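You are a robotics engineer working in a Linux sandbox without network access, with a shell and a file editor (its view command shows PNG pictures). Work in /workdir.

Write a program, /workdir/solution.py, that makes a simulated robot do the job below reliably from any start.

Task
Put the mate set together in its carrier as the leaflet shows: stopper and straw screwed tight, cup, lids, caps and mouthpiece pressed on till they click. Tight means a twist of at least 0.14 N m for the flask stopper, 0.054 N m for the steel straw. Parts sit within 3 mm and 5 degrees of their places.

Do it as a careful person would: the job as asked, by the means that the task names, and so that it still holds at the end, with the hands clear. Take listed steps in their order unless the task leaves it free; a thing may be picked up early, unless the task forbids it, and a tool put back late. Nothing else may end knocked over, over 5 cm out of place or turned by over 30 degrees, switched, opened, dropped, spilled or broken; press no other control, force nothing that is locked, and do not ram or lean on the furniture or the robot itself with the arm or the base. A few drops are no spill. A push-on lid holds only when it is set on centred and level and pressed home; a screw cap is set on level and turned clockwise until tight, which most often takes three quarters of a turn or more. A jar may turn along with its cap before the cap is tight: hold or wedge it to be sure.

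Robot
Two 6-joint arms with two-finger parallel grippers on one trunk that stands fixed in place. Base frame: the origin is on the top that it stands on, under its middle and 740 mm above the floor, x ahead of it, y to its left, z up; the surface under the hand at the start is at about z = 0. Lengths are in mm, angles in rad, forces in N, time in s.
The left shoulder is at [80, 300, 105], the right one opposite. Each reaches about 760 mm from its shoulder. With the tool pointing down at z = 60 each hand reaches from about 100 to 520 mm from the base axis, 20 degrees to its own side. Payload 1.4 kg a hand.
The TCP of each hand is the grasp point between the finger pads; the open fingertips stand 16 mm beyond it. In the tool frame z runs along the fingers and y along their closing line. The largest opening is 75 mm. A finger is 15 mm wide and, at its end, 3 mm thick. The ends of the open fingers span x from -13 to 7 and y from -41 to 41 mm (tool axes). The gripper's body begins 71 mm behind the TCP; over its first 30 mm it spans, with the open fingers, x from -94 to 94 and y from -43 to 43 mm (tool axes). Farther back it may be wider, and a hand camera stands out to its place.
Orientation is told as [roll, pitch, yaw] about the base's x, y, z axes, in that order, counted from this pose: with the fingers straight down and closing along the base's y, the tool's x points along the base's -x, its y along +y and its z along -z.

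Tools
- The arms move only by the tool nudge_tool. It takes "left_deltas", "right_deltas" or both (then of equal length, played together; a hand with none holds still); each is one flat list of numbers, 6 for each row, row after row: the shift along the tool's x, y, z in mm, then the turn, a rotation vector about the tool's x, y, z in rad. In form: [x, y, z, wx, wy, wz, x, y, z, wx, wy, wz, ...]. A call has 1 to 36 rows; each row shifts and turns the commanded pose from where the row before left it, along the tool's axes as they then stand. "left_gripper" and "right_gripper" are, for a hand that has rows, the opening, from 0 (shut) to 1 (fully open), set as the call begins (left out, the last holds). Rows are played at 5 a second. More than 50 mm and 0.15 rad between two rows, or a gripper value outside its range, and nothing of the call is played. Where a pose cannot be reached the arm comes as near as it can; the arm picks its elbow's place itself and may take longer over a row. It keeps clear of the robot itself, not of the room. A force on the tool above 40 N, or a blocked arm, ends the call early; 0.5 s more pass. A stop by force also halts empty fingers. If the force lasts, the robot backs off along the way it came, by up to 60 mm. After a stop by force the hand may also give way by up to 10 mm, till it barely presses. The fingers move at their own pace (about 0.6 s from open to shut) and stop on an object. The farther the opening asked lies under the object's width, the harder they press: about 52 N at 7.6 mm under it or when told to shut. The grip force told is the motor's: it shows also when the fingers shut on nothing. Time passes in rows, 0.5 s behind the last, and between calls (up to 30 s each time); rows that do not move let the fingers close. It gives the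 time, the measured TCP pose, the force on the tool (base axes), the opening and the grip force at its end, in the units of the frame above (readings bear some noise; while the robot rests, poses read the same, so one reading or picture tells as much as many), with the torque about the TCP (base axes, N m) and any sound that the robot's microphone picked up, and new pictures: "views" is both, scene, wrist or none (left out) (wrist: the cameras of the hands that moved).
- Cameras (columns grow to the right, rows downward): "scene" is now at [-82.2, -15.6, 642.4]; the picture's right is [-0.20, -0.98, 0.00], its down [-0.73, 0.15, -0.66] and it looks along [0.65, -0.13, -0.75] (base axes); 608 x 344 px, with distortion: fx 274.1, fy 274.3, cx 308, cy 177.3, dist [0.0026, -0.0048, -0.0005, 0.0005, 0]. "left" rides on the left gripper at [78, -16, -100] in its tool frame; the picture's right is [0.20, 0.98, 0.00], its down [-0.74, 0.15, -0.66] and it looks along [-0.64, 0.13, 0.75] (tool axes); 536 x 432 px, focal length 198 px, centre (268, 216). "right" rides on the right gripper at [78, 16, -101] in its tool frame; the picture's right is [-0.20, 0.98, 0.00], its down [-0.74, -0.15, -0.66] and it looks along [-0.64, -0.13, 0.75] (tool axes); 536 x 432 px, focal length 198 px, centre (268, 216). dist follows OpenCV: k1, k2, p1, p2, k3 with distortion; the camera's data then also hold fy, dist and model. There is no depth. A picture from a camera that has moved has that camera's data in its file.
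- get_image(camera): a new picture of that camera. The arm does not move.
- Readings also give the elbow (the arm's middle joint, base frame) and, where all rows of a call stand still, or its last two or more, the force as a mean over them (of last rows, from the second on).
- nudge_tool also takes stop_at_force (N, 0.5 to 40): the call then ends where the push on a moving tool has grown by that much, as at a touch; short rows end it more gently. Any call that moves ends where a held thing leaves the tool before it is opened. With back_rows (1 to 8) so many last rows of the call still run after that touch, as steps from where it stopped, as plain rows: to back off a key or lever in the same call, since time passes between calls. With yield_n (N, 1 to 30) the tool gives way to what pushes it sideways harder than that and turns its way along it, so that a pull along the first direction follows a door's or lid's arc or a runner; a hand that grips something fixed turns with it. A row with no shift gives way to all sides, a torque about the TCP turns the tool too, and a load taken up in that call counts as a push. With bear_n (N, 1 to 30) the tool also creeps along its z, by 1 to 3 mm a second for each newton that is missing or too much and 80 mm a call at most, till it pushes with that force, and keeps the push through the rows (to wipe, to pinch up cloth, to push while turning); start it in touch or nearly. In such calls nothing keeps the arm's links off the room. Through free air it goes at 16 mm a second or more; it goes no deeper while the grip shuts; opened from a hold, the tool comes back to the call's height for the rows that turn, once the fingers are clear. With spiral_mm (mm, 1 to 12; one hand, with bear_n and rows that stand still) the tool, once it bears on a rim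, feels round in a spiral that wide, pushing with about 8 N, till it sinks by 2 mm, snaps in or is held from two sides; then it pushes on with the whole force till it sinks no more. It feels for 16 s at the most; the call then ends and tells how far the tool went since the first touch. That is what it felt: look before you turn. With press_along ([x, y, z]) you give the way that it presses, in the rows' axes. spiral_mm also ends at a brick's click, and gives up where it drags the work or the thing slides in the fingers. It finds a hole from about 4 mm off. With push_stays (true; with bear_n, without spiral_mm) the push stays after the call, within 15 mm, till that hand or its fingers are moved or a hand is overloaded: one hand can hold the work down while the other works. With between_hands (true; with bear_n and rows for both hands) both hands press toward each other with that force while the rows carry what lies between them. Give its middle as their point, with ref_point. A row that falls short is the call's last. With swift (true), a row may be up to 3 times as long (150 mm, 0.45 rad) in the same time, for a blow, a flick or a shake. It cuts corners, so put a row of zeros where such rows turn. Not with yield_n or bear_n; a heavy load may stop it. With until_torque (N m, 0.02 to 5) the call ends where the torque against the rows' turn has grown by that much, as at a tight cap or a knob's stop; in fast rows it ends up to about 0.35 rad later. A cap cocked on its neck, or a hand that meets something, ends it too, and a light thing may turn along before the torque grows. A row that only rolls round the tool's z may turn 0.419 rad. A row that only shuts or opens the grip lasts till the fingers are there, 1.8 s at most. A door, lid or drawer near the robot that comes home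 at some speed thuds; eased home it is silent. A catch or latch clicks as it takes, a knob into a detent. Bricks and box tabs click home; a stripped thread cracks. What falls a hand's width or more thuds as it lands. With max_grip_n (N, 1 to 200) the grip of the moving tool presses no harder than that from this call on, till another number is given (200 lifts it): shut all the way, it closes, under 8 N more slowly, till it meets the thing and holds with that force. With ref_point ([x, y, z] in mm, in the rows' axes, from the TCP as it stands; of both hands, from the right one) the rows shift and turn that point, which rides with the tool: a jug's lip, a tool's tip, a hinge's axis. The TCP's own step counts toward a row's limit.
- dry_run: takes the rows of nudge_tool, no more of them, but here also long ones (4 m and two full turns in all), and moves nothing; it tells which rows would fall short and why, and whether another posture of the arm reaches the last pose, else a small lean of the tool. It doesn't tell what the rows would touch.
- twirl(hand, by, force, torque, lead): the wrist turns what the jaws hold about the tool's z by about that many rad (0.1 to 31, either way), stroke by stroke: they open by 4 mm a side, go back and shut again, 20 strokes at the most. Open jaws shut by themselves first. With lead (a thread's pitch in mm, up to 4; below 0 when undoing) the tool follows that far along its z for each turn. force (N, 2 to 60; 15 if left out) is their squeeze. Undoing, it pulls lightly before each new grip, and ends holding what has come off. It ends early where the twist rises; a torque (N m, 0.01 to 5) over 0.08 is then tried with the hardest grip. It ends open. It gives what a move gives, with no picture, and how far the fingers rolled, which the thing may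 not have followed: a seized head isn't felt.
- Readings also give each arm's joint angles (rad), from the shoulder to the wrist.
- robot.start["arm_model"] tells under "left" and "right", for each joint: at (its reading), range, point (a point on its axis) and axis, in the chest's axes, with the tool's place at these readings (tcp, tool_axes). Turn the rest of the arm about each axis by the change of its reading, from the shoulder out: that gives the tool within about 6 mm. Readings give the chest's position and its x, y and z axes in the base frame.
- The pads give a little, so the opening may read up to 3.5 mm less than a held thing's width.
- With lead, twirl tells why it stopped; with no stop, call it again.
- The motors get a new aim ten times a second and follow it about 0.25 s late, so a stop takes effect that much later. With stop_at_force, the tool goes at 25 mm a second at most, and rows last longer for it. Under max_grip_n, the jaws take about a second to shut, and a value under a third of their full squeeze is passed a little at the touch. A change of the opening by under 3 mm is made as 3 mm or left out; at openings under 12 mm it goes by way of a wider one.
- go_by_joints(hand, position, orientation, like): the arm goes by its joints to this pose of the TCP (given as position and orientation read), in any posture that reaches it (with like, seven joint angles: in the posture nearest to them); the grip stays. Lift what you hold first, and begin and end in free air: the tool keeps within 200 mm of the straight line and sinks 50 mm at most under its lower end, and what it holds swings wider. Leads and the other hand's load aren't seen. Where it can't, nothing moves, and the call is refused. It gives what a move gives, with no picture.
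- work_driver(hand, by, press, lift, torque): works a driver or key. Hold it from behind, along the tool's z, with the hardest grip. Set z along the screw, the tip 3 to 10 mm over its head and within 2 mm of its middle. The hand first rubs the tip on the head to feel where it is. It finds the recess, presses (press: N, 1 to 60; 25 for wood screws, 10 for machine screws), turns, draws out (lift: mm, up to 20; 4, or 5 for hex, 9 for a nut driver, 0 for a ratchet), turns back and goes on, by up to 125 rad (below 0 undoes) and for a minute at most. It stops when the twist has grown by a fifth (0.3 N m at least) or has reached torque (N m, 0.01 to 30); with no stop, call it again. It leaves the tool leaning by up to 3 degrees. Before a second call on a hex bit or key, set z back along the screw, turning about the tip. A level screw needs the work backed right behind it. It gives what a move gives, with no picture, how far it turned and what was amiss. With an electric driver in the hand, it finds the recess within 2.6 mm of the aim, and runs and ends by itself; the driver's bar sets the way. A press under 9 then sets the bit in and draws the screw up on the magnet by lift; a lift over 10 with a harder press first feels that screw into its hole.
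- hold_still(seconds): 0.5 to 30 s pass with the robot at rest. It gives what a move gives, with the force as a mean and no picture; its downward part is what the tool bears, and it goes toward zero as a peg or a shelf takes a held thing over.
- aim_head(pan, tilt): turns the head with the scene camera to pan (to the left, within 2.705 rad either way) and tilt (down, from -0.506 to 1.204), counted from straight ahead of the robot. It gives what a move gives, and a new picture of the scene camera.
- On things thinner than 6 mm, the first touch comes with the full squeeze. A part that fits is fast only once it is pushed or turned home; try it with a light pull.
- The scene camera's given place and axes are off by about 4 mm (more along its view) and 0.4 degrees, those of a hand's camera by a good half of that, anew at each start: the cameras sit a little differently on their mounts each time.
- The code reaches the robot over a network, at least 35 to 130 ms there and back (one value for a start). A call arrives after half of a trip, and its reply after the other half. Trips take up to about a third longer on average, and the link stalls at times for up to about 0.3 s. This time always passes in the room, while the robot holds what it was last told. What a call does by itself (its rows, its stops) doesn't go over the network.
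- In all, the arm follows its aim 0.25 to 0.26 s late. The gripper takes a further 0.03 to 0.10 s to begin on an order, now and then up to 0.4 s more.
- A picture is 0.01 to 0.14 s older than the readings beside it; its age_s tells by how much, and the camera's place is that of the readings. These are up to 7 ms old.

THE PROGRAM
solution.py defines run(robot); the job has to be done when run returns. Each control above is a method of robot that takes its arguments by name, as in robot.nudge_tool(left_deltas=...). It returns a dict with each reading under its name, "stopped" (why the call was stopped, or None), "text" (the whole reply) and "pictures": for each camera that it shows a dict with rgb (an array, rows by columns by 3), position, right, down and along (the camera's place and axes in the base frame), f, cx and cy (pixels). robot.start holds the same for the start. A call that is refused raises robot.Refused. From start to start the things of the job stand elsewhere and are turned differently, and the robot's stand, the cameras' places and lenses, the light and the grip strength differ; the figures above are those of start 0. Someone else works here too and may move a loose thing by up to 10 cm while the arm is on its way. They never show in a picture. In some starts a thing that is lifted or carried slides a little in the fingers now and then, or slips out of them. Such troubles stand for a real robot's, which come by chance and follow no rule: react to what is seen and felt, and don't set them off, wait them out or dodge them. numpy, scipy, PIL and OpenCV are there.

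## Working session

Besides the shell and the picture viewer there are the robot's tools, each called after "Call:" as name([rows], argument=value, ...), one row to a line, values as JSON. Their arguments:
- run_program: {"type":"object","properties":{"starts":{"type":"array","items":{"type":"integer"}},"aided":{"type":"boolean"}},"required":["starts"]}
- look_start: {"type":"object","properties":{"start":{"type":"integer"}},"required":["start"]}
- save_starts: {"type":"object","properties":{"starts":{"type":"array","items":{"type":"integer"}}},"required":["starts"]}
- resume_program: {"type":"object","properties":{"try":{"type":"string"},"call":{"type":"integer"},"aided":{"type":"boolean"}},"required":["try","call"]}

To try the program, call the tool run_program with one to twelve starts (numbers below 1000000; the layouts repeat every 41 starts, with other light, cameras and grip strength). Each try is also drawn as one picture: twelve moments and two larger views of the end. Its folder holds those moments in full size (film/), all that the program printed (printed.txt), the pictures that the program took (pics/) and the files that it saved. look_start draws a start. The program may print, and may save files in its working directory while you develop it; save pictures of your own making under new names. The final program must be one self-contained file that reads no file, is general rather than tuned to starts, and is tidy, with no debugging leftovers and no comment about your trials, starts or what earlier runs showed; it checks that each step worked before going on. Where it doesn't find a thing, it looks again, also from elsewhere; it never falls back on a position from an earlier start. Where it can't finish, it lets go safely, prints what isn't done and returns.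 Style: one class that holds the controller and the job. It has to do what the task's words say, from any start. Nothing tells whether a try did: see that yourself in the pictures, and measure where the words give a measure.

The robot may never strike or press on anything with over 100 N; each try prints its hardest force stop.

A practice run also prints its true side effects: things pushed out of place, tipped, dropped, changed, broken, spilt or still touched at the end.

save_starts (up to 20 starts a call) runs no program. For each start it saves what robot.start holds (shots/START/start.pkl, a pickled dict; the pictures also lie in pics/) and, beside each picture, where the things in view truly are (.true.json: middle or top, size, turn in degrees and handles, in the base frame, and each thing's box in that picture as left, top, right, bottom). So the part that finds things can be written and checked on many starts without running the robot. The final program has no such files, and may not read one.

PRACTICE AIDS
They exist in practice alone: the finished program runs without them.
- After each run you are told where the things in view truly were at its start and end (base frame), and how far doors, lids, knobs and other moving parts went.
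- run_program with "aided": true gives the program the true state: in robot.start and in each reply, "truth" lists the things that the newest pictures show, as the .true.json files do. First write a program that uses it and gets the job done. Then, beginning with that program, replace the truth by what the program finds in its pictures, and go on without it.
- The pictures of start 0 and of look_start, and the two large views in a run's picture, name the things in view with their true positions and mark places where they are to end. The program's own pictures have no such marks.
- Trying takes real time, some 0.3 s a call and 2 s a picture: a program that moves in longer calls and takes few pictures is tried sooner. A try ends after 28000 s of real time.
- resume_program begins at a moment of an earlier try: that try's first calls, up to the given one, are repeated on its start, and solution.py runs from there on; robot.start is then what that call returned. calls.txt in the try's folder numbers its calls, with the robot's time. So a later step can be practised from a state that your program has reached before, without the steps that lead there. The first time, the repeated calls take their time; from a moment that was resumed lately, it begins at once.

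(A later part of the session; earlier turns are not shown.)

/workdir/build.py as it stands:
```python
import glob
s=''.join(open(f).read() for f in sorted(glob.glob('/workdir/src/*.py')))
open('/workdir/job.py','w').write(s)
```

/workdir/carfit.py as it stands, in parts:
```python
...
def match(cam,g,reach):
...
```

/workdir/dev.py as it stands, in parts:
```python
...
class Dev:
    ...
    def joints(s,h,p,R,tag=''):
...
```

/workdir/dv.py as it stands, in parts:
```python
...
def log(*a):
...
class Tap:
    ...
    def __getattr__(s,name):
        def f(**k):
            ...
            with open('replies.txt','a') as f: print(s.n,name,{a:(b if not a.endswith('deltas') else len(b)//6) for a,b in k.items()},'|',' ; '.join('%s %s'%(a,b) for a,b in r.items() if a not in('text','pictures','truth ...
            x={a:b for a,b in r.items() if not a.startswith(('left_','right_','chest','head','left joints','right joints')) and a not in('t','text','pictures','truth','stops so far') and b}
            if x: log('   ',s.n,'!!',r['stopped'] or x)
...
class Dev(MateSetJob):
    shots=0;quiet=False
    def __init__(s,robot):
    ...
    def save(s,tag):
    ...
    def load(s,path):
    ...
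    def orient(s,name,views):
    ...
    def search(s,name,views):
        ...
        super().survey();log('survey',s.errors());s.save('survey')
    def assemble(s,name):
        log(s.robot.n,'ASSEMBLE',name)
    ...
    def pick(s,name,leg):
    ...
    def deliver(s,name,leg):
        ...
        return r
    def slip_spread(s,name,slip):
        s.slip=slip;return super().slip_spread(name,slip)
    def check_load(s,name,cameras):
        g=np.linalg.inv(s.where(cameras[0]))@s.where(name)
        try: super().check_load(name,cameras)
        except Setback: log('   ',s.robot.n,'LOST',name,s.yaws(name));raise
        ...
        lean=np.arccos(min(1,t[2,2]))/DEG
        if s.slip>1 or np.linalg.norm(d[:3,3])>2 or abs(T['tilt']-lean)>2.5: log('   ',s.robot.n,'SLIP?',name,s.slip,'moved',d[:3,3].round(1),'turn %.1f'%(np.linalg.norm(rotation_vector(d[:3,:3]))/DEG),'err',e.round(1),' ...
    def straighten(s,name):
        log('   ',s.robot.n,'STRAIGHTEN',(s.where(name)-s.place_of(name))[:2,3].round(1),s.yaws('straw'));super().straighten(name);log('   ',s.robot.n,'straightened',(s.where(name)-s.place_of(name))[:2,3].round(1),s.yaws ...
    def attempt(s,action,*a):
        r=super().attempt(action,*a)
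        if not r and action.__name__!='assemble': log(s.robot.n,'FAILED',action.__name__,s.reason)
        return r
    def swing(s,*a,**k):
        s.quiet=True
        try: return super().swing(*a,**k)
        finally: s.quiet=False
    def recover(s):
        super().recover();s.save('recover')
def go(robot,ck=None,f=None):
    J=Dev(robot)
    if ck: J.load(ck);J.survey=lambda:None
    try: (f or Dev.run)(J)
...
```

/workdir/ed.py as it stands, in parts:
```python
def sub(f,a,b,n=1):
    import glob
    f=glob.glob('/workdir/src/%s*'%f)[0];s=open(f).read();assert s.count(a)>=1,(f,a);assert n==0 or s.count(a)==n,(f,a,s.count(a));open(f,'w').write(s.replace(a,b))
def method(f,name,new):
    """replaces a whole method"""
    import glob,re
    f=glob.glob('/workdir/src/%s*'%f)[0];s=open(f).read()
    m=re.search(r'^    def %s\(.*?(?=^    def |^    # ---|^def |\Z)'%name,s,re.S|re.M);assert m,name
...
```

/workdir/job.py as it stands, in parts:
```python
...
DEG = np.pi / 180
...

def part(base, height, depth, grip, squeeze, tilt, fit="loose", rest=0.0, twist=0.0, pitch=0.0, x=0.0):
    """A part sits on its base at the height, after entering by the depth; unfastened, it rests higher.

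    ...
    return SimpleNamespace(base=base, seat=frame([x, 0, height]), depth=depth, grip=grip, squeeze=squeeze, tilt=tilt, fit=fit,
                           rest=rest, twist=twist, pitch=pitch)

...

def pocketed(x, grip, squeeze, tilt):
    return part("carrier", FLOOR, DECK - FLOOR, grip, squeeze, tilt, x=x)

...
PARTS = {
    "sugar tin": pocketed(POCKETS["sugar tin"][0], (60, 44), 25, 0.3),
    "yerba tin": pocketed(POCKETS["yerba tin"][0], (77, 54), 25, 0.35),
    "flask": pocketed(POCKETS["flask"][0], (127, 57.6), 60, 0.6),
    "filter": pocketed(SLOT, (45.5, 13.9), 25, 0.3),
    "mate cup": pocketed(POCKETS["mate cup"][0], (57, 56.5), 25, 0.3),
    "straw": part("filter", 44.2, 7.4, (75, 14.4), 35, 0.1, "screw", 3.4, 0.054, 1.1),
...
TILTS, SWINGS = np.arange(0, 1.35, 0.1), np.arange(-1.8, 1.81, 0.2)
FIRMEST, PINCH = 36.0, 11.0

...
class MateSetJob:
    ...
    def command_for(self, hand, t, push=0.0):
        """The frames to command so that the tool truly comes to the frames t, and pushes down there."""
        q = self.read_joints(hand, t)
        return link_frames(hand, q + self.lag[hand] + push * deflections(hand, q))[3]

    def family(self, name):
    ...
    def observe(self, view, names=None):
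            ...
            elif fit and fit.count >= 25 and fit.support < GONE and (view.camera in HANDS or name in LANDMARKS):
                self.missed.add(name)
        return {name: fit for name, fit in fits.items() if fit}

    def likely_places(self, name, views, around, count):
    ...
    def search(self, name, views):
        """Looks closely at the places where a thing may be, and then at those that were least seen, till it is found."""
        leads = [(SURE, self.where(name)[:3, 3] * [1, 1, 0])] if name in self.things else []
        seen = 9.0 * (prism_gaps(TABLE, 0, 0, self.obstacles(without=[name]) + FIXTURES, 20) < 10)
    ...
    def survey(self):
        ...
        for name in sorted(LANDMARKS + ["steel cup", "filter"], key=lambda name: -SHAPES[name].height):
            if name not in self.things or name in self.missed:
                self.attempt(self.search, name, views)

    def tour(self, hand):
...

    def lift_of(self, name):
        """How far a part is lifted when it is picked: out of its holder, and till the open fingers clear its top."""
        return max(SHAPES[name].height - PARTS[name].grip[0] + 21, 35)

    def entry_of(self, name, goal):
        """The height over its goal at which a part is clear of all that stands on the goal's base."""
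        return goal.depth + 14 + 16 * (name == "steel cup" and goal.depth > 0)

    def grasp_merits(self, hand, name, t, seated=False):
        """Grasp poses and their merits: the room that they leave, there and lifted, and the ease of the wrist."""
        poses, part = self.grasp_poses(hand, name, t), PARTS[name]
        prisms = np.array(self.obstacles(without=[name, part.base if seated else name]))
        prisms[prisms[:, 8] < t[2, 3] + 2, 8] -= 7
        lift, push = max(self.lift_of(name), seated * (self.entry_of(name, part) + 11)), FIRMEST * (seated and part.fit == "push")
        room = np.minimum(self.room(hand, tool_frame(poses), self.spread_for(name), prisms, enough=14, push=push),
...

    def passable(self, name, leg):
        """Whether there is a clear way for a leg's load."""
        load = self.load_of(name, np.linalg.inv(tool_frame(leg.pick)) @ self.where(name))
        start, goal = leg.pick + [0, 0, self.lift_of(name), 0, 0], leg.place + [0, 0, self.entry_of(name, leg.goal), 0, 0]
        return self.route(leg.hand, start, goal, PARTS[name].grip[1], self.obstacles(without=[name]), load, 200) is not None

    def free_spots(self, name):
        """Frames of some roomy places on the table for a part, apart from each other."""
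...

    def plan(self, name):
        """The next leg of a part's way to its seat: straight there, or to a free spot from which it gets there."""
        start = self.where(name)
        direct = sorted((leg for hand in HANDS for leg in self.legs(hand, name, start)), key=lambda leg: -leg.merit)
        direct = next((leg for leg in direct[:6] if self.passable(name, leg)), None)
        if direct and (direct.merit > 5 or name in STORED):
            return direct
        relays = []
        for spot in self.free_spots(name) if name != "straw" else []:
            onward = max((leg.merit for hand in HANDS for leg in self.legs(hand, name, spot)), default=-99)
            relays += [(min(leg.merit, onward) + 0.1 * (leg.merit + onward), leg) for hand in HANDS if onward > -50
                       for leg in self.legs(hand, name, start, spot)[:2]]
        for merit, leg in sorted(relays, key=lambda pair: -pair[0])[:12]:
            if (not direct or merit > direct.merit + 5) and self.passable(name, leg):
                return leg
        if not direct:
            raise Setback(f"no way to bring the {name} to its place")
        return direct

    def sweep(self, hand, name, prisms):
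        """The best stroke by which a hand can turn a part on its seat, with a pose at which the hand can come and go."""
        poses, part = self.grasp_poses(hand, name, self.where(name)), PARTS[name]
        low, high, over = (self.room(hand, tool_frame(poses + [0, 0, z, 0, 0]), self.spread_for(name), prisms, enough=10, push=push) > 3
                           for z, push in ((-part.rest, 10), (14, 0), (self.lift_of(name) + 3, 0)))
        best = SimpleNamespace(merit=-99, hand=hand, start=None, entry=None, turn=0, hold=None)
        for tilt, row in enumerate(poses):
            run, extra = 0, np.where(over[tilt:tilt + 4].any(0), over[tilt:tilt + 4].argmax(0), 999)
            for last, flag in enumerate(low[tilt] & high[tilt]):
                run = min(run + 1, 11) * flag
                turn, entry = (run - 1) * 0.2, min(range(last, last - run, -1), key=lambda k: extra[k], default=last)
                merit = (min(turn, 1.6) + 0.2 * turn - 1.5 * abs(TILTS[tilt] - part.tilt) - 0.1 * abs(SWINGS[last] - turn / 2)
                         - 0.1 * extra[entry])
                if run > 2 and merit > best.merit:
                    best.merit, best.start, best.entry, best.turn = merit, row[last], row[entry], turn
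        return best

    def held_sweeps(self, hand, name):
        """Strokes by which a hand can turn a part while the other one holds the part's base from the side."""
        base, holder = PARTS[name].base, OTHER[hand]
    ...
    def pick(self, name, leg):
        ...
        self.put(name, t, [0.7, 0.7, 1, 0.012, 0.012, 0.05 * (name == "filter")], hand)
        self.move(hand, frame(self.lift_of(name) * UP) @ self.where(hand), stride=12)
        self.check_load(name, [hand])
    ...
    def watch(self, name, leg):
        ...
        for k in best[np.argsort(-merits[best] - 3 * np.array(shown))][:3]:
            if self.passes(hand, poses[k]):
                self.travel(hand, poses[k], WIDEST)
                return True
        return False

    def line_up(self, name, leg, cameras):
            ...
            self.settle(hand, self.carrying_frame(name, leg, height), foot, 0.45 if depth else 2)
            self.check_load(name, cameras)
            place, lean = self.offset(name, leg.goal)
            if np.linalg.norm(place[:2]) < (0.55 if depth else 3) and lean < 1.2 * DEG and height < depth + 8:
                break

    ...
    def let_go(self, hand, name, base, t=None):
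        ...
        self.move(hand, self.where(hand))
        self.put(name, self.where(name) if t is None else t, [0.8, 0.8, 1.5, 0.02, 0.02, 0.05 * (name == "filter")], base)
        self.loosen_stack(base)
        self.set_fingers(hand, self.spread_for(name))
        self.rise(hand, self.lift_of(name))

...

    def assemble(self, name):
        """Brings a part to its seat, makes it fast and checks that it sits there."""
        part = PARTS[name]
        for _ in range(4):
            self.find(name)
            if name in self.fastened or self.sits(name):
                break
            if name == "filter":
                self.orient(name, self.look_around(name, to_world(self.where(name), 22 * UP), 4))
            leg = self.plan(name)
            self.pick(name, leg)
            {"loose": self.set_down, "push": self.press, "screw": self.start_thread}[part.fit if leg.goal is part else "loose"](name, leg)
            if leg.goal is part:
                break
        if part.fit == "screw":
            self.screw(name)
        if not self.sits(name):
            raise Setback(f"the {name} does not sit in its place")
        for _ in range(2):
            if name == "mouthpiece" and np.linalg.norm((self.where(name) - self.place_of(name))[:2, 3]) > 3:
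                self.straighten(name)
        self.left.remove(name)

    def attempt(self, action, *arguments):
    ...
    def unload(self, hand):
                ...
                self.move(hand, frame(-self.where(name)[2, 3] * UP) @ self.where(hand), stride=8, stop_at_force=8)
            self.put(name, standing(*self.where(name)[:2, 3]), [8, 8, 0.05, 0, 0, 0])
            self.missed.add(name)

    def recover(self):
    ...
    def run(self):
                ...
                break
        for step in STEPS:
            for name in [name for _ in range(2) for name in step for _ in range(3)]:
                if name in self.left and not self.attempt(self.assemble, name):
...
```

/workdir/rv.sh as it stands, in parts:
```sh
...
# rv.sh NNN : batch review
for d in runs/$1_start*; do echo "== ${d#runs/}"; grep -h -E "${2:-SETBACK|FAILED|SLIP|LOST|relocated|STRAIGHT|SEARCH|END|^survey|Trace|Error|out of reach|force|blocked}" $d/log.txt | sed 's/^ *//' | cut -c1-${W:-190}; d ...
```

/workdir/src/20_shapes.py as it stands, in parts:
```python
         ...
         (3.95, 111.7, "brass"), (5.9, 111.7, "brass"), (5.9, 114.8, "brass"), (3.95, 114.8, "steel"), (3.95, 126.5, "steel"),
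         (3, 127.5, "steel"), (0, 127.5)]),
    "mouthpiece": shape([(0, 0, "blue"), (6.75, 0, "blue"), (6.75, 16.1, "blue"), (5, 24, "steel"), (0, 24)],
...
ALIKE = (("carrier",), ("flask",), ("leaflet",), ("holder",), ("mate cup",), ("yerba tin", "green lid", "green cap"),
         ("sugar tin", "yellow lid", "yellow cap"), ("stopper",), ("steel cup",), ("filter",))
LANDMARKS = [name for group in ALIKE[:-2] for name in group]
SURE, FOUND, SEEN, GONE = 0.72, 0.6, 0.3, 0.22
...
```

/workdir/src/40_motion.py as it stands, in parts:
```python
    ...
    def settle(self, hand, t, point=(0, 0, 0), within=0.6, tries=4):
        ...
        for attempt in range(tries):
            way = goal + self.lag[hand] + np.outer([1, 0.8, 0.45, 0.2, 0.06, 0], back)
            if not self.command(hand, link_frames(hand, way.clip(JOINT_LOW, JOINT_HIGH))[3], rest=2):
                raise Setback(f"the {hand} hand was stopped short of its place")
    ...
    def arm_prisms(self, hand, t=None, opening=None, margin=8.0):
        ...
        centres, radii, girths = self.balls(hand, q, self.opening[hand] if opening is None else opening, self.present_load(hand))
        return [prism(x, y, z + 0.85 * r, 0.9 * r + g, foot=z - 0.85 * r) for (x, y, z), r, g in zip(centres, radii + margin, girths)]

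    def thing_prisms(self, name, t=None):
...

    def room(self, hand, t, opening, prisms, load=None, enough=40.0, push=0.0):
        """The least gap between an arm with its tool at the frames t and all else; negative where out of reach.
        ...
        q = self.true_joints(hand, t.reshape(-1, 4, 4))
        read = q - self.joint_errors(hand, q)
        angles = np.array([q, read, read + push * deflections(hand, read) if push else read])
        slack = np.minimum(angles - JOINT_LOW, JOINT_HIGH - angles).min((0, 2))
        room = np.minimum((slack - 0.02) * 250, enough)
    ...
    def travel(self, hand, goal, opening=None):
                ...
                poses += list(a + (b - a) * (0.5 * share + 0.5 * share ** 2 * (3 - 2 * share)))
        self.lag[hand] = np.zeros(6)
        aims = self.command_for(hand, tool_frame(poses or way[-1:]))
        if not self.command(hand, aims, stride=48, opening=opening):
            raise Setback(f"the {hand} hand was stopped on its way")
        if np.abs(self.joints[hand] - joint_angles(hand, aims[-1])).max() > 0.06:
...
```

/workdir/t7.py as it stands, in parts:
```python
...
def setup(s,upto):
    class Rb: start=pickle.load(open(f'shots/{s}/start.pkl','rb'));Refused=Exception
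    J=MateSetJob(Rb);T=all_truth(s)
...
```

```bash
cd /workdir && cat > t13.py <<'E'
from vz import *
from collections import defaultdict
J=MateSetJob(Rb);D=pickle.load(open('runs/027_start1/dry.pkl','rb'))
n=[len(b) for b in ARM_BALLS];nh=len(hand_balls('left',75));nf=2*len(FINGER_BALLS)
lab=np.array(['up']*n[0]+['elb']*2+['fore']*7+['wr']*n[2]+['fing']*nf+['palm']*(len(PALM_BALLS)-2)+['motor']*2+['stalk']*6+['cam'])
names=list(dict.fromkeys(lab))
free=defaultdict(lambda:999);hit=[]
for T,qr,t in D:
    m=re.search(r'\(row (\d+): ([^;]*); short by ([\d.]+)',t);k=int(m.group(1))-1 if m else 36
    A=J.balls('left',joint_angles('left',T),75);B=J.balls('right',qr,75)
    g=np.linalg.norm(A[0][:,:,None]-B[0],axis=-1)-A[1][:,None]-B[1]
    G={(a,b):g[:,lab==a][:,:,lab==b].min((1,2)) for a in names for b in names}
    if k:
        for p,v in G.items(): key=tuple(sorted(p));free[key]=min(free[key],v[:k].min())
    if m and 'other arm' in m.group(2): hit.append(({p:v[max(k-1,0):k+1] for p,v in G.items()},k))
    elif m: print(m.group(2))
print('least free gap');print('     ',' '.join('%5s'%b for b in names))
for a in names: print('%5s'%a,' '.join('%5.0f'%free[tuple(sorted((a,b)))] for b in names))
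H=defaultdict(list)
for G,k in hit:
    p=min(G,key=lambda p:G[p][-1]);H[tuple(sorted(p))].append(int(G[p].mean()))
for p,v in sorted(H.items()): print(*p,sorted(v))
E
python t13.py
```

```text
the arm would meet the robot's body
the arm would meet the robot's body
the arm would meet the robot's body
the arm would meet the robot's body
least free gap
         up   elb  fore    wr  fing  palm motor stalk   cam
   up   292   294    73     3    -5     4    33    44    31
  elb   294   297    90     2    10     6    35   101   135
 fore    73    90    47    -2    10    12    40    82    69
   wr     3     2    -2   -13    -5    -3    -0    -1    -2
 fing    -5    10    10    -5   -21   -23   -31   -13   -26
 palm     4     6    12    -3   -23   -25   -33   -17   -27
motor    33    35    40    -0   -31   -33     8   -33   -46
stalk    44   101    82    -1   -13   -17   -33    31    18
  cam    31   135    69    -2   -26   -27   -46    18    47
cam fing [-18]
cam motor [-45]
cam palm [-20]
cam wr [-7]
elb fing [4, 5, 8, 10, 15, 17, 22, 23]
elb wr [-4]
fing fing [-12, -10, -7, -7, -6, 0, 0, 3, 7]
fing fore [5, 6, 9]
fing motor [-27, -22, -19, -17, -10, -4, -3, -3, -2]
fing palm [-22, -17, -17, -14, -14, -13, -13, -12, -12, -11, -11, -11, -10, -9, -9, -7, -4, -3, -3, 5]
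fing up [-11, -9, -9, -8, -7, -6, -3, -3, -3, 0, 0, 0, 0, 1, 2, 4, 5, 5, 6, 7, 8, 9, 9, 9, 10, 11, 12, 15, 20, 20, 24, 28, 30, 52]
fing wr [-7, -3, -3, -1, -1, 0, 1, 2, 2, 2, 3, 4, 6, 7]
fore palm [18]
fore wr [-1, 0, 9, 10, 22]
motor palm [-34, -20]
palm palm [-20, -15, -15, -11, -4]
palm up [-2, 0, 7]
palm wr [-5, 0]
up wr [-1, 3, 4]
wr wr [-13, -11, -9]
```

```bash
cd /workdir && head -c 900 runs/025_start1/replies.txt | tail -c 500; echo; cat > t14.py <<'E'
import re,glob,sys,numpy as np
from collections import defaultdict
W=defaultdict(list)
for d in sorted(glob.glob('runs/%s_start*'%sys.argv[1])):
    R={int(l.split()[0]):l for l in open(d+'/replies.txt')};name=None
    for l in open(d+'/log.txt'):
        m=re.match(r'\s*(\d+) (ASSEMBLE (.*)|plan (\w+)|picked|.* lined up)',l)
        if not m: continue
        if m.group(3): name=m.group(3)
        elif m.group(4): hand=m.group(4)
        elif m.group(2)=='picked': a=int(m.group(1))
        else:
            F=[eval(re.search(hand+r'_ft_force (\[.*?\])',R[k]).group(1))[2] for k in range(a,int(m.group(1))) if hand+'_ft_force' in R[k]]
            W[name].append(round(np.mean(F),1))
for n,w in W.items(): print(n,np.round(np.mean(w),1),[float(x) for x in w])
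E
python t14.py 025
```

```text
 right_orientation [-0.012, 0.002, -0.003] ; right_ft_force [-0.2, 1.2, -0.9] ; right_wrist_torque [0.0, 0.04, 0.01] ; right_opening 74.9 ; right_gripper_force 0.1 ; right_joint angles [-0.696, 0.099, 0.0, 1.728, 1.309, 1.581, -0.693] ; right_elbow [95.0, -328.9, 368.0]
2 nudge_tool {'right_deltas': 10} | stopped None ; t 5.3 ; left_position [385.8, 220.9, 237.3] ; left_orientation [-0.002, -0.323, -0.002] ; left_ft_force [-0.8, 0.4, -1.0] ; left_wrist_torque [0.03, -0.03, -0.01] ; left_opening 
sugar tin 0.2 [-0.7, -1.1, -0.8, -0.7, -0.7, 1.5, 1.2, 1.2, 1.7]
yerba tin -0.6 [-0.7, -0.5, -0.9, -0.7, -0.3, -0.7]
flask -1.3 [-0.5, -2.0, -1.5, -1.3, -1.1, -1.5]
filter 0.1 [0.0, 0.4, 0.1, 0.1, 0.0, 0.2]
mate cup -0.6 [-1.7, -0.2, -0.4, -0.5, -0.4, -0.8, -0.2, -0.2]
straw 0.2 [-0.2, 0.6, 0.6, 0.0, 0.1]
stopper 0.7 [0.0, 0.7, 1.0, 0.9, 1.0, 0.4]
yellow lid 0.1 [0.1, 0.5, -0.2, -0.0, 0.5, -0.3]
green lid 0.3 [0.6, 0.6, 0.2, 0.4, -0.4]
steel cup 0.4 [0.2, 0.7, 0.2, 0.2, 0.3, 0.8]
mouthpiece 0.5 [-0.2, 0.4, -0.1, 0.4, 0.5, 0.6, 0.2, 0.6, 0.6, 0.7, 0.7, 0.8, 0.8, 0.8, 0.5, 0.6, 0.7, 0.7, 0.8, 0.2]
yellow cap 0.2 [0.1, 0.4, 0.5, -0.3, 0.3]
green cap 1.0 [0.5, 0.8, 4.5, 0.5, 0.9, -0.4, 0.3]
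```

```bash
cd /workdir && python - <<'E'
from ed import *
# parts
sub('22','''def part(base, height, depth, grip, squeeze, tilt, fit="loose", rest=0.0, twist=0.0, pitch=0.0, x=0.0):''','''def part(base, height, depth, grip, squeeze, tilt, fit="loose", rest=0.0, twist=0.0, pitch=0.0, x=0.0, weight=0.0):''')
sub('22','rest=rest, twist=twist, pitch=pitch)','rest=rest, twist=twist, pitch=pitch, weight=weight)')
sub('22','''def pocketed(x, grip, squeeze, tilt):
    return part("carrier", FLOOR, DECK - FLOOR, grip, squeeze, tilt, x=x)''','''def pocketed(x, grip, squeeze, tilt, weight):
    return part("carrier", FLOOR, DECK - FLOOR, grip, squeeze, tilt, x=x, weight=weight)''')
sub('22','(60, 44), 25, 0.3)','(60, 44), 30, 0.3, 0.7)')
sub('22','(77, 54), 25, 0.35)','(77, 54), 30, 0.35, 1.0)')
sub('22','(127, 57.6), 60, 0.6)','(127, 57.6), 60, 0.6, 1.8)')
sub('22','(45.5, 13.9), 25, 0.3)','(45.5, 13.9), 25, 0.3, 0.0)')
sub('22','(57, 56.5), 25, 0.3)','(49, 56.5), 40, 0.3, 1.0)')
sub('22','FIRMEST, PINCH = 36.0, 11.0','FIRMEST, PINCH, LIFT = 36.0, 11.0, 40.0')
sub('30','''        q = self.read_joints(hand, t)
        return link_frames(hand, q + self.lag[hand] + push * deflections(hand, q))[3]
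''','''        q, load = self.read_joints(hand, t), self.held(hand)
        return link_frames(hand, q + self.lag[hand] + (push - (PARTS[load].weight if load else 0)) * deflections(hand, q))[3]

    def strength(self, hand, t):
        """How hard a hand can push down at the frames t before the command of a joint is out of its range."""
        q = self.read_joints(hand, t)
        rates = deflections(hand, q)
        return np.min((np.where(rates > 0, JOINT_HIGH - q, q - JOINT_LOW) - 0.02) / (np.abs(rates) + 1e-9), -1)
''')
sub('40','''            way = goal + self.lag[hand] + np.outer([1, 0.8, 0.45, 0.2, 0.06, 0], back)
''','''            way = joint_angles(hand, self.command_for(hand, t)) + np.outer([1, 0.8, 0.45, 0.2, 0.06, 0], back)
''')
sub('40','load=None, enough=40.0, push=0.0):','load=None, enough=40.0):')
sub('40','''        read = q - self.joint_errors(hand, q)
        angles = np.array([q, read, read + push * deflections(hand, read) if push else read])
''','''        angles = np.array([q, q - self.joint_errors(hand, q)])
''')
sub('40','''        return [prism(x, y, z + 0.85 * r, 0.9 * r + g, foot=z - 0.85 * r) for (x, y, z), r, g in zip(centres, radii + margin, girths)]
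''','''        radii = radii + np.maximum(margin, 28 * (np.arange(len(radii)) < len(ARM_BALLS[0]) + len(ARM_BALLS[1])))
        return [prism(x, y, z + 0.85 * r, 0.9 * r + g, foot=z - 0.85 * r) for (x, y, z), r, g in zip(centres, radii, girths)]
''')
method('55','lift_of','''
    def lift_of(self, name):
        """How far the open fingers rise from their grip on a part till they clear its top."""
        return max(SHAPES[name].height - PARTS[name].grip[0] + 21, 35)

    def parked_obstacles(self, hand, without):
        """What is in a hand's way while the other arm is parked."""
        return self.obstacles(without=without) + self.arm_prisms(OTHER[hand], tool_frame(sided(OTHER[hand], PARK)))

    def room_over(self, hand, name, poses, prisms):
        """For grasp poses by tilt and by yaw: the room over the part, with the hand tilted up to three steps more."""
        room = self.room(hand, tool_frame(poses + [0, 0, self.lift_of(name) + 3, 0, 0]), self.spread_for(name), prisms, enough=14)
        return np.max([room[np.minimum(np.arange(len(room)) + more, len(room) - 1)] - 2 * more for more in range(4)], 0)
''')
method('55','grasp_merits','''
    def grasp_merits(self, hand, name, t, seated=False, firmness=0.25):
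        """Grasp poses and their merits: the room that they leave, there and lifted, their ease and their strength."""
        poses, part = self.grasp_poses(hand, name, t), PARTS[name]
        prisms = np.array(self.parked_obstacles(hand, [name, part.base if seated else name]))
        prisms[prisms[:, 8] < t[2, 3] + 2, 8] -= 7
        room = np.min([self.room(hand, tool_frame(poses + [0, 0, z, 0, 0]), self.spread_for(name), prisms, enough=14)
                       for z in (0, self.entry_of(name, part) + 5 if seated else LIFT)] + [self.room_over(hand, name, poses, prisms)], 0)
        ease = -4 * np.abs(poses[..., 4] - part.tilt) - 1.2 * np.abs(SWINGS - 0.7 * (seated and part.fit == "screw"))
        if seated and part.fit == "push":
            ease -= firmness * (FIRMEST - self.strength(hand, tool_frame(poses)).clip(0, FIRMEST))
        return poses, np.where(room > 3, room + np.maximum(ease, -50), -99)

    def best_grip(self, name):
        """The hand and the pose that best grip a part on its seat and bear on it."""
        options = [(merits.max(), hand, poses.reshape(-1, 5)[np.argmax(merits)])
                   for hand in HANDS for poses, merits in [self.grasp_merits(hand, name, self.where(name), True, 1.3)]]
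        merit, hand, pose = max(options, key=lambda option: option[0])
        if merit < -50:
            raise Setback(f"no room to grip the {name}")
        return hand, pose
''')
method('55','passable','''
    def passable(self, name, leg):
        """Whether there is a clear way for a leg's load."""
        load = self.load_of(name, np.linalg.inv(tool_frame(leg.pick)) @ self.where(name))
        start, goal = leg.pick + [0, 0, LIFT, 0, 0], leg.place + [0, 0, self.entry_of(name, leg.goal), 0, 0]
        return self.route(leg.hand, start, goal, PARTS[name].grip[1], self.parked_obstacles(leg.hand, [name]), load, 200) is not None
''')
method('55','plan','''
    def plan(self, name):
        """The next leg of a part's way to its seat: straight there, or to a free spot from which it gets there."""
        direct = sorted((leg for hand in HANDS for leg in self.legs(hand, name, self.where(name))), key=lambda leg: -leg.merit)
        direct = next((leg for leg in direct[:6] if self.passable(name, leg)), None)
        if direct and (direct.merit > 5 or name in STORED):
            return direct
        leg = self.relay(name, self, direct.merit + 5 if direct else -50) or direct
        if not leg:
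            raise Setback(f"no way to bring the {name} to its place")
        return leg

    def relay(self, name, later, least=-50):
        """A leg, of more than the least merit, to a free spot from which a part gets to its seat in the later scene."""
        relays = []
        for spot in self.free_spots(name) if name != "straw" else []:
            onward = max((leg.merit for hand in HANDS for leg in later.legs(hand, name, spot)), default=-99)
            relays += [(min(leg.merit, onward) + 0.1 * (leg.merit + onward), leg) for hand in HANDS if onward > -50
                       for leg in self.legs(hand, name, self.where(name), spot)[:2]]
        relays = sorted(relays, key=lambda pair: -pair[0])[:12]
        return next((leg for merit, leg in relays if merit > least and self.passable(name, leg)), None)

    def foreseen(self, name):
        """A copy of the job as it will stand when a part's turn has come."""
        later = copy.copy(self)
        later.things, later.slots, later.missed, later.mean, later.cov = map(copy.copy, (self.things, self.slots, self.missed, self.mean, self.cov))
        for earlier in self.left[:self.left.index(name)]:
            later.put(earlier, self.place_of(earlier), np.zeros(6), PARTS[earlier].base)
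        return later
''')
sub('10','import re\n','import copy\nimport re\n')
method('55','sweep','''
    def sweep(self, hand, name, prisms):
        """The best stroke by which a hand can turn a part on its seat, with a pose at which the hand can come and go."""
        poses, part = self.grasp_poses(hand, name, self.where(name)), PARTS[name]
        low, high, over = (self.room(hand, tool_frame(poses + [0, 0, z, 0, 0]), self.spread_for(name), prisms, enough=10) > 3
                           for z in (-part.rest, 14, self.lift_of(name) + 3))
        low &= self.strength(hand, tool_frame(poses)) > 10
        best = SimpleNamespace(merit=-99, hand=hand, start=None, entry=None, turn=0, hold=None)
        for tilt, row in enumerate(poses):
            run, extra = 0, np.where(over[tilt:tilt + 4].any(0), over[tilt:tilt + 4].argmax(0), 999)
            for last, flag in enumerate(low[tilt] & high[tilt]):
                run = min(run + 1, 11) * flag
                turn, entry = (run - 1) * 0.2, min(range(last, last - run, -1), key=lambda k: extra[k], default=last)
                merit = (min(turn, 1.6) + 0.2 * turn - 1.5 * abs(TILTS[tilt] - part.tilt) - 0.1 * abs(SWINGS[last] - turn / 2)
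                         - 0.1 * extra[entry])
                if run > 2 and merit > best.merit:
                    best.merit, best.start, best.entry, best.turn = merit, row[last], row[entry], turn
        return best
''')
sub('60','self.move(hand, frame(self.lift_of(name) * UP) @ self.where(hand), stride=12)','self.move(hand, frame(LIFT * UP) @ self.where(hand), stride=12)')
E
python build.py && cat > t6.py <<'E'
from lay import *
for s in map(int,sys.argv[1:]):
    if s==24: continue
    class Rb: start=pickle.load(open(f'shots/{s}/start.pkl','rb'));Refused=Exception
    J=MateSetJob(Rb);T=all_truth(s);o=[];t0=time.time()
    for n,t in T.items():
        if n not in STORED: J.put(n,t,[1]*6)
    if 'holder' in T:
        for n in STORED: J.put(n,T['holder']@STORED[n],[1]*6,'holder')
    for n in list(PARTS)[1:]:
        if n not in J.things: continue
        L=J.foreseen(n)
        try: L.plan(n)
        except Setback:
            leg=J.relay(n,L);o.append('[%s %s]'%(n,leg and leg.goal.seat[:2,3]))
            if leg: J.put(n,leg.goal.seat,[1]*6)
    for n,p in PARTS.items():
        w=''
        if n in J.things:
          for k in range(3):
            try: leg=J.plan(n)
            except Setback: w+='FAIL';break
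            w+='%s%.0f/%.0f'%(leg.hand[0].upper(),leg.pick[4]*10,leg.merit)
            if leg.goal is p:
                st=J.strength(leg.hand,tool_frame(leg.place))
                if p.fit=='push' and st<FIRMEST:
                    J.put(n,J.place_of(n),[1]*6,p.base);h,P=J.best_grip(n);w+='{%.0fN,%s%.0fN}'%(st,h[0],J.strength(h,tool_frame(P)))
                break
            w+='>';J.put(n,leg.goal.seat,[1]*6)
        J.put(n,J.where(p.base)@p.seat@frame(p.rest*(p.fit=='screw')*UP),[1]*6,p.base)
        if p.fit=='screw':
            prisms=J.obstacles(without=[n,p.base]);S=[J.sweep(h,n,prisms) for h in HANDS]+[x for h in HANDS if p.base=='flask' for x in J.held_sweeps(h,n)]
            b=max(S,key=lambda x:x.merit);w+='(%s%.1f%s)'%(b.hand[0],b.turn,'h' if b.hold is not None else '' if n=='straw' else 'WEDGE')
        o.append(n[:1]+n.split()[-1][:2]+':'+w)
    print(s,' '.join(o),'%.0fs'%(time.time()-t0),flush=True)
E
export OMP_NUM_THREADS=1; (python t6.py 5 12 19 8 > /tmp/a.txt 2>&1 &  python t6.py 23 34 36 > /tmp/b.txt 2>&1; wait); cat /tmp/a.txt /tmp/b.txt
```

```text
5 [yellow cap [170.  60.]] sti:R3/14 yti:L7/13 ffl:L12/11 ffi:R3/13 mcu:R3/14 sst:R3/13(r2.0) sst:R5/13(r0.8h) yli:R1/13 gli:L7/10 scu:R6/12{29N,r37N} mmo:R4/13 yca:R2/14 gca:R6/12 12s
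12 [yellow cap [200. 120.]] sti:R3/14 yti:R3/13 ffl:R5/10 ffi:R3/13 mcu:R3/14 sst:R5/12(r2.0) sst:L5/14>R7/13(r0.4WEDGE) yli:R0/8 gli:L7/10 scu:R9/6{19N,l70N} mmo:R6/11 yca:R2/14 gca:R7/7{28N,l56N} 13s
19 sti:R3/14 yti:L5/13 ffl:L9/13 ffi:R4/13 mcu:R8/6 sst:R3/13(l2.0) sst:L5/13>R6/13(r0.8h) yli:R7/10 gli:L5/12 scu:R7/11{22N,l57N} mmo:R4/13 yca:R2/14 gca:L7/12 16s
8 sti:R3/14 yti:L3/14 ffl:L6/14 ffi:R3/14 mcu:R3/14 sst:R5/12(l2.0) sst:L6/14(r1.6h) yli:R2/14 gli:L5/13 scu:R5/14 mmo:R5/11 yca:R2/14 gca:L4/13 13s
23 [yellow lid [170.  60.]] sti:R3/13 yti:L7/13 ffl:R6/14 ffi:R6/12 mcu:R3/13 sst:R3/13(r2.0) sst:R6/13(r1.2h) yli:R2/13 gli:L4/13>R6/9 scu:L8/13 mmo:R4/13 yca:R2/14 gca:R6/9{35N,r38N} 12s
34 [yellow cap [140.  60.]] sti:R3/14 yti:R6/12 ffl:L11/12 ffi:R3/13 mcu:R3/14 sst:R3/13(r2.0) sst:R5/13(r1.2h) yli:R5/12 gli:L7/10 scu:R6/12{29N,r37N} mmo:R4/12 yca:R2/14 gca:R7/11 17s
36 [yerba tin None] sti:R3/14 yti:FAIL ffl:L4/6 ffi:R4/13 mcu:L3/13 sst:L5/12(l2.0) sst:R5/14(r1.6h) yli:R2/14 gli:L5/13 scu:L6/14 mmo:R6/11 yca:L2/14 gca:L4/13 25s
```

```bash
cd /workdir && cat > t15.py <<'E'
"""supports of slip hypotheses at SLIP? lines"""
from vz import *
for d in sorted(glob.glob('runs/%s_start*'%sys.argv[1])):
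  for l in open(d+'/log.txt'):
    m=re.match(r'\s*(\d+) SLIP\? ([a-z ]+) ([\d.]+) moved',l)
    if not m: continue
    n,name=int(m.group(1)),m.group(2);F=sorted(glob.glob(d+'/s%04d_*.pkl'%n));S=[state(f) for f in F]
    J=min((s[0] for s in S),key=lambda J:-np.trace(J.cov[J.slots[name],J.slots[name]]))
    J.cov[J.slots[name],J.slots[name]]-=J.slip_spread(name,float(m.group(3)))
    o=[[J.fit(v,name,J.slip_spread(name,s)) for _,v in S] for s in (.3,3,7,15)]
    print(d[-7:],l.strip()[:120],'|',' '.join('/'.join('%.2f'%f.support for f in x if f) for x in o))
E
python t15.py 025
```

```text
_start2 343 SLIP? mate cup 3 moved [ 3.3  1.2 -1.5] turn 7.0 err [ 1.3 -1.5 -1.7] lean 5.3 true 7 | 0.49/0.31 0.64/0.50 0.64/0.59 0.64/0.60
_start2 346 SLIP? mate cup 3 moved [4.1 3.6 1.7] turn 3.3 err [ 2.   1.  -0.6] lean 4.5 true 4 | 0.67/0.50 0.77/0.63 0.77/0.63 0.76/0.64
_start2 436 SLIP? filter 0.3 moved [-0.5 -0.2  2.4] turn 0.8 err [ 1.9  1.  -1. ] lean 0.8 true 1 | 0.79 0.77 0.79 0.80
_start2 1011 SLIP? green cap 3 moved [ 0.2 -0.4 -0.6] turn 6.4 err [ 0.9  2.4 -0.4] lean 6.4 true 0 | 0.65/0.84 0.84/0.81 0.84/0.90 0.84/0.61
_start2 1031 SLIP? green cap 0.3 moved [ 0.6 -0.3  0.5] turn 0.2 err [ 1.2  2.2 -1.1] lean 1.2 true 4 | 0.96 0.98 0.98 0.98
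_start2 1034 SLIP? green cap 0.3 moved [0.1 0.2 0.1] turn 0.6 err [ 1.   3.4 -1.3] lean 0.3 true 3 | 0.87 0.92 0.88 0.87
_start3 182 SLIP? filter 7 moved [-0.4 -0.2 -1.9] turn 6.5 err [1.7 0.2 0.8] lean 2.0 true 2 | 0.67 0.77 0.88 0.89
_start3 223 SLIP? mate cup 3 moved [ 0.1  0.5 -4.8] turn 0.1 err [1.2 0.6 1.1] lean 1.2 true 1 | 0.52 0.66 0.65 0.64
_start3 238 SLIP? mate cup 3 moved [ 0.  -0.1 -3.8] turn 1.9 err [1.7 0.4 0.4] lean 1.7 true 2 | 0.27 0.65 0.65 0.65
_start3 624 SLIP? steel cup 0.3 moved [1.4 1.1 3.5] turn 0.5 err [0.5 2.6 3.6] lean 0.8 true 1 | 0.92 0.91 0.91 0.91
_start3 785 SLIP? green cap 3 moved [-0.4 -0.  -0.5] turn 5.8 err [ 0.5  0.8 -0.9] lean 6.2 true 1 | 0.89/0.46 0.93/0.86 0.90/0.81 0.64/0.82
_start8 748 SLIP? mouthpiece 3 moved [-0.4  0.3 -0. ] turn 1.3 err [ 1.   3.4 -0.2] lean 1.6 true 0 | 0.66 0.92  
_start9 306 SLIP? mate cup 0.3 moved [ 0. -0.  0.] turn 0.0 err [10.5  1.8 27.2] lean 2.7 true 0 | 0.25 0.25 0.79 0.79
_start9 309 SLIP? mate cup 7 moved [ -3.8  -2.4 -26.5] turn 3.3 err [1.8 7.5 0.8] lean 3.4 true 3 | 0.20 0.28 0.59 0.47
_start9 313 SLIP? mate cup 3 moved [-7.  -2.8 -1.1] turn 0.8 err [-0.2  0.3 -0.2] lean 1.1 true 1 | 0.58 0.83 0.83 0.83
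_start9 890 SLIP? green cap 3 moved [0.3 0.1 0.1] turn 1.4 err [ 0.9  0.4 -0.6] lean 2.0 true 0 | 0.85/0.39 0.87/0.93 0.88/0.95 0.83/0.96
```

```bash
cd /workdir && python - <<'E'
from ed import *
method('30','slip_spread','''
    def slip_spread(self, name, slip, guided):
        """The covariance of a held part that may have slid between the pads and, unless guided, swung between them."""
        closing = self.where(self.things[name].parent)[:3, 1] @ self.where(name)[:3, :3]
        along, swing = np.outer(closing, closing), 0.025 * (0.3 if guided else min(slip, 9))
        return block_diag((0.3 + slip) ** 2 * (np.eye(3) - 0.9 * along), swing ** 2 * (along + 0.05 * np.eye(3)))
''')
method('60','pick','''
    def grip(self, name, leg):
        """Closes the fingers on a part, which from then on moves with the hand."""
        hand = leg.hand
        self.reach(hand, name, leg.pick)
        self.look(hand)
        self.set_fingers(hand, 0, max_grip_n=PARTS[name].squeeze)
        if not self.grips(hand, name):
            self.missed.add(name)
            raise Setback(f"the fingers missed the {name}")
        parent, t = self.things[name].parent, self.where(name)
        depth = PARTS[name].depth if parent == PARTS[name].base else {"straw": 22.0, "mouthpiece": 8.0}.get(name, 0.0) * (parent == "holder")
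        back = resting_place(parent, np.linalg.inv(self.where(parent)) @ t, depth)
        self.way_back = SimpleNamespace(hand=hand, place=leg.pick, goal=back)
        t[:3, 3] -= self.where(hand)[:3, 1] * to_local(self.where(hand), to_world(t, [0, 0, PARTS[name].grip[0]]))[1]
        self.put(name, t, [0.7, 0.7, 1, 0.012, 0.012, 0.05 * (name == "filter")], hand)

    def pick(self, name, leg):
        """Grips a part and lifts it."""
        self.grip(name, leg)
        self.move(leg.hand, frame(LIFT * UP) @ self.where(leg.hand), stride=12)
        self.check_load(name, [leg.hand])
''')
method('60','check_load','''
    def check_load(self, name, cameras, guided=False):
        """Makes sure that the first of these hands still has a part, and sees how it has slid; tells whether it shows."""
        views, options = self.snap(*cameras), []
        if not self.grips(cameras[0], name):
            raise Setback(f"the {name} slipped out of the fingers")
        for slip in (0.3, 3, 7, 15):
            if not options or max(options)[0] < 1 - 0.06 * np.sqrt(slip) - 0.1:
                fits = [self.fit(view, name, self.slip_spread(name, slip, guided)) for view in views]
                options.append((np.mean([fit.support for fit in fits if fit] or [0]) - 0.06 * np.sqrt(slip), slip))
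        self.loosen(name, self.slip_spread(name, max(options)[1], guided))
        return self.look(views=views).get(name, 0) > 0.5
''')
sub('60','''            self.check_load(name, cameras)
            place, lean = self.offset(name, leg.goal)
            if np.linalg.norm(place[:2]) < (0.55 if depth else 3) and lean < 1.2 * DEG and height < depth + 8:
''','''            shown = self.check_load(name, cameras)
            place, lean = self.offset(name, leg.goal)
            if shown and np.linalg.norm(place[:2]) < (0.55 if depth else 3) and lean < 1.2 * DEG and height < depth + 8:
''')
sub('60','''            self.check_load(name, cameras)
            if self.offset(name, goal)[0][2] < goal.rest''','''            self.check_load(name, cameras, guided=True)
            if self.offset(name, goal)[0][2] < goal.rest''')
sub('60','''            if self.passes(hand, poses[k]):
                self.travel(hand, poses[k], WIDEST)
                return True
''','''            if self.passes(hand, poses[k]) and self.attempt(self.travel, hand, poses[k], WIDEST):
                return True
''')
sub('60','''        self.lag[hand] = np.zeros(6)
        self.move(hand, self.where(hand))
        self.put(name, self.where(name) if t is None else t, [0.8, 0.8, 1.5, 0.02, 0.02, 0.05 * (name == "filter")], base)
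''','''        self.put(name, self.where(name) if t is None else t, [0.8, 0.8, 1.5, 0.02, 0.02, 0.05 * (name == "filter")], base)
        self.lag[hand] = np.zeros(6)
        self.move(hand, self.where(hand))
''')
method('60','press','''
    def press(self, name, leg, cameras=None):
        """Presses the held part home, harder and harder till it clicks; a hand too weak there leaves it on its seat."""
        hand, goal = leg.hand, leg.goal
        self.sounds.clear()
        for _ in range(3):
            cameras = cameras or self.deliver(name, leg)
            most = np.clip(self.strength(hand, self.carrying_frame(name, leg, 0)), 6, FIRMEST)
            for push in np.linspace(6, most, int(most / 3)):
                height = max(self.offset(name, goal)[0][2] - 1.5, 0)
                if "snap" in self.sounds or not self.move(hand, self.carrying_frame(name, leg, height), push=push, stride=6):
                    break
            self.move(hand, self.carrying_frame(name, leg, 0), stride=8)
            if "snap" in self.sounds:
                self.fastened.add(name)
            if name in self.fastened or push < FIRMEST:
                self.let_go(hand, name, goal.base, self.seat_of(goal) if name in self.fastened else None)
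                self.look(*cameras)
                return
            self.move(hand, self.carrying_frame(name, leg, self.entry_of(name, goal)), stride=8)
            cameras = None
        raise Setback(f"the {name} does not click")

    def press_anew(self, name):
        """Presses home a part that rests on its seat, with the strongest grip."""
        hand, pose = self.best_grip(name)
        leg = SimpleNamespace(hand=hand, pick=pose, place=pose, goal=PARTS[name])
        self.grip(name, leg)
        self.press(name, leg, [hand])
        if name not in self.fastened:
            raise Setback(f"the {name} does not click")
''')
sub('60','''        options = [(merits.max(), hand, poses.reshape(-1, 5)[np.argmax(merits)])
                   for hand in HANDS for poses, merits in [self.grasp_merits(hand, name, self.where(name), True)]]
        _, hand, pose = max(options, key=lambda option: option[0])
''','''        hand, pose = self.best_grip(name)
''')
method('80','sits','''
    def sits(self, name, play=0.0):
        """Whether a part is seen to be on its base, at its seat or up to the play above it."""
        if name not in self.things or name in self.missed or self.things[name].parent != PARTS[name].base:
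            return False
        place, lean = self.offset(name, PARTS[name])
        return np.linalg.norm(place - np.clip(place[2], 0, play) * UP) < 2.8 and lean < 4 * DEG

    def take(self, name, planner):
        """Picks up a part for the leg that the planner gives."""
        if name == "filter":
            self.orient(name, self.look_around(name, to_world(self.where(name), 22 * UP), 4))
        leg = planner(name)
        if not leg:
            raise Setback(f"no better place for the {name}")
        self.pick(name, leg)
        return leg

    def stage(self, name):
        """Moves a part aside early if the parts before it, once in the carrier, would bar the way to it."""
        later = self.foreseen(name)
        if not later.attempt(later.plan, name) and self.relay(name, later):
            self.find(name)
            self.set_down(name, self.take(name, lambda name: self.relay(name, self.foreseen(name))))
''')
method('80','assemble','''
    def assemble(self, name):
        """Brings a part to its seat, makes it fast and checks that it sits there."""
        part = PARTS[name]
        for _ in range(4):
            self.find(name)
            if name in self.fastened or self.sits(name, part.rest * (part.fit == "push")):
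                break
            leg = self.take(name, self.plan)
            {"loose": self.set_down, "push": self.press, "screw": self.start_thread}[part.fit if leg.goal is part else "loose"](name, leg)
            if leg.goal is part:
                break
        if part.fit == "screw" and name in self.fastened:
            self.screw(name)
        if part.fit == "push" and name not in self.fastened and self.sits(name, part.rest):
            self.press_anew(name)
        if not self.sits(name) or (part.fit != "loose" and name not in self.fastened):
            raise Setback(f"the {name} does not sit in its place")
        for _ in range(2):
            if name == "mouthpiece" and np.linalg.norm((self.where(name) - self.place_of(name))[:2, 3]) > 3:
                self.straighten(name)
        self.left.remove(name)
''')
sub('80','''            self.put(name, standing(*self.where(name)[:2, 3]), [8, 8, 0.05, 0, 0, 0])
            self.missed.add(name)
''','''            goals = [goal for goal in (PARTS[name], self.way_back.goal)
                     if goal.base and np.linalg.norm(self.offset(name, goal)[0][:2]) < 8]
            if goals:
                self.put(name, self.seat_of(goals[0], goals[0].rest), [1, 1, 3, 0.03, 0.03, 0], goals[0].base)
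            else:
                self.put(name, standing(*self.where(name)[:2, 3]), [8, 8, 0.05, 0, 0, 0])
            self.missed.add(name)
''')
sub('80','''        for step in STEPS:
''','''        for name in [name for step in STEPS[1:] for name in step if name in self.things]:
            for _ in range(3):
                if self.attempt(self.stage, name):
                    break
                self.attempt(self.recover)
        for step in STEPS:
''')
sub('50','''                self.missed.add(name)
                self.locate([name], views, np.r_[checked[-1][:2], 60])
''','''                if name not in self.things or name in self.missed:
                    self.locate([name], views, np.r_[checked[-1][:2], 60])
''')
sub('50','''leads = [(SURE, self.where(name)[:3, 3] * [1, 1, 0])] if name in self.things else []''','''leads = [(SURE, self.where(name)[:3, 3])] if name in self.things else []''')
sub('20','("stopper",), ("steel cup",), ("filter",))','("stopper",), ("steel cup",), ("filter",), ("mouthpiece",))')
sub('20','ALIKE[:-2]','ALIKE[:-3]')
sub('20','(3, 127.5, "steel"), (0, 127.5)]),','(3, 127.5, "steel"), (0, 127.5)], probe=("brass", (0, 0, 78), (7, 7), 7)),')
s=open('dv.py').read()
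s=s.replace("def slip_spread(s,name,slip):\n        s.slip=slip;return super().slip_spread(name,slip)","def slip_spread(s,name,slip,guided):\n        s.slip=slip;return super().slip_spread(name,slip,guided)")
s=s.replace("def check_load(s,name,cameras):","def check_load(s,name,cameras,guided=False):").replace("try: super().check_load(name,cameras)","try: ok=super().check_load(name,cameras,guided)")
s=s.replace("""true %s'%(lean,T['tilt']))
""","""true %s'%(lean,T['tilt']))
        if not ok: log('   ',s.robot.n,'unshown',name)
        return ok
    def travel(s,hand,goal,opening=None):
        super().travel(hand,goal,opening)
        with open('sag.txt','a') as f: print(hand,(s.held(hand) or '-').replace(' ','_'),*s.joints[hand].round(4),*(joint_angles(hand,s.aim[hand])-s.joints[hand]).round(4),*(s.where(hand)[:3,3]-goal[:3]).round(1),file=f)
    def press(s,name,leg,cameras=None):
        try: super().press(name,leg,cameras)
        finally: log('   ',s.robot.n,'PRESSED' if name in s.fastened else 'UNPRESSED',name,'push %.0f'%s.push)
    def move(s,hand,t,push=0.0,**o):
        if push: s.push=push
        return super().move(hand,t,push,**o)
    def stage(s,name):
        n=s.robot.n;super().stage(name)
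        if s.robot.n>n: log(s.robot.n,'STAGED',name);s.save('stage')
""")
s=s.replace("shots=0;quiet=False","shots=0;quiet=False;push=0")
s=s.replace("if not r and action.__name__!='assemble'","if not r and action.__name__ not in('assemble','plan')")
s=s.replace("            x={a:b for","            if 'out of reach' in r['text']: log('   ',s.n,'out of reach:',re.search('.{0,80}out of reach.{0,160}',r['text']).group(0))\n            x={a:b for")
open('dv.py','w').write(s)
E
python build.py && cat > solution.py <<'E'
import sys,os; os.environ['OMP_NUM_THREADS']='1'; sys.path.insert(0,'/workdir')
from dv import *
def run(robot): go(robot)
E
cat build.py devjob.py | head -40; sed -i 's/SETBACK|FAILED|/SETBACK|FAILED|STAGED|UNPRESSED|/; s/|force|blocked/|blocked/' rv.sh
```

```text
import glob
s=''.join(open(f).read() for f in sorted(glob.glob('/workdir/src/*.py')))
open('/workdir/job.py','w').write(s)
import pickle,time,json,sys
from job import *
TRUE={'mate carrier':'carrier','red flask':'flask','yerba tin':'yerba tin','sugar tin':'sugar tin','wooden mate cup':'mate cup','straw filter':'filter','flask stopper':'stopper','steel flask cup':'steel cup','green pouring lid':'green lid','green spout cap':'green cap','yellow pouring lid':'yellow lid','yellow spout cap':'yellow cap','steel straw':'straw','blue mouthpiece':'mouthpiece','straw holder':'holder','leaflet':'leaflet'}
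np.set_printoptions(precision=2,suppress=True,linewidth=200)
def truth_frames(things): return {TRUE[t['name']]:frame(t['centre'][:2]+[t['foot_top_z'][0]],spin(2,t['yaw']*DEG)) for t in things}
class Tap:
    """records every call"""
    def __init__(s,robot): s._r=robot;s.start=robot.start;s.Refused=robot.Refused;s.calls=[]
    def __getattr__(s,name):
        def f(**k):
            r=getattr(s._r,name)(**k);s.calls.append((name,k,r));return r
        return f
```

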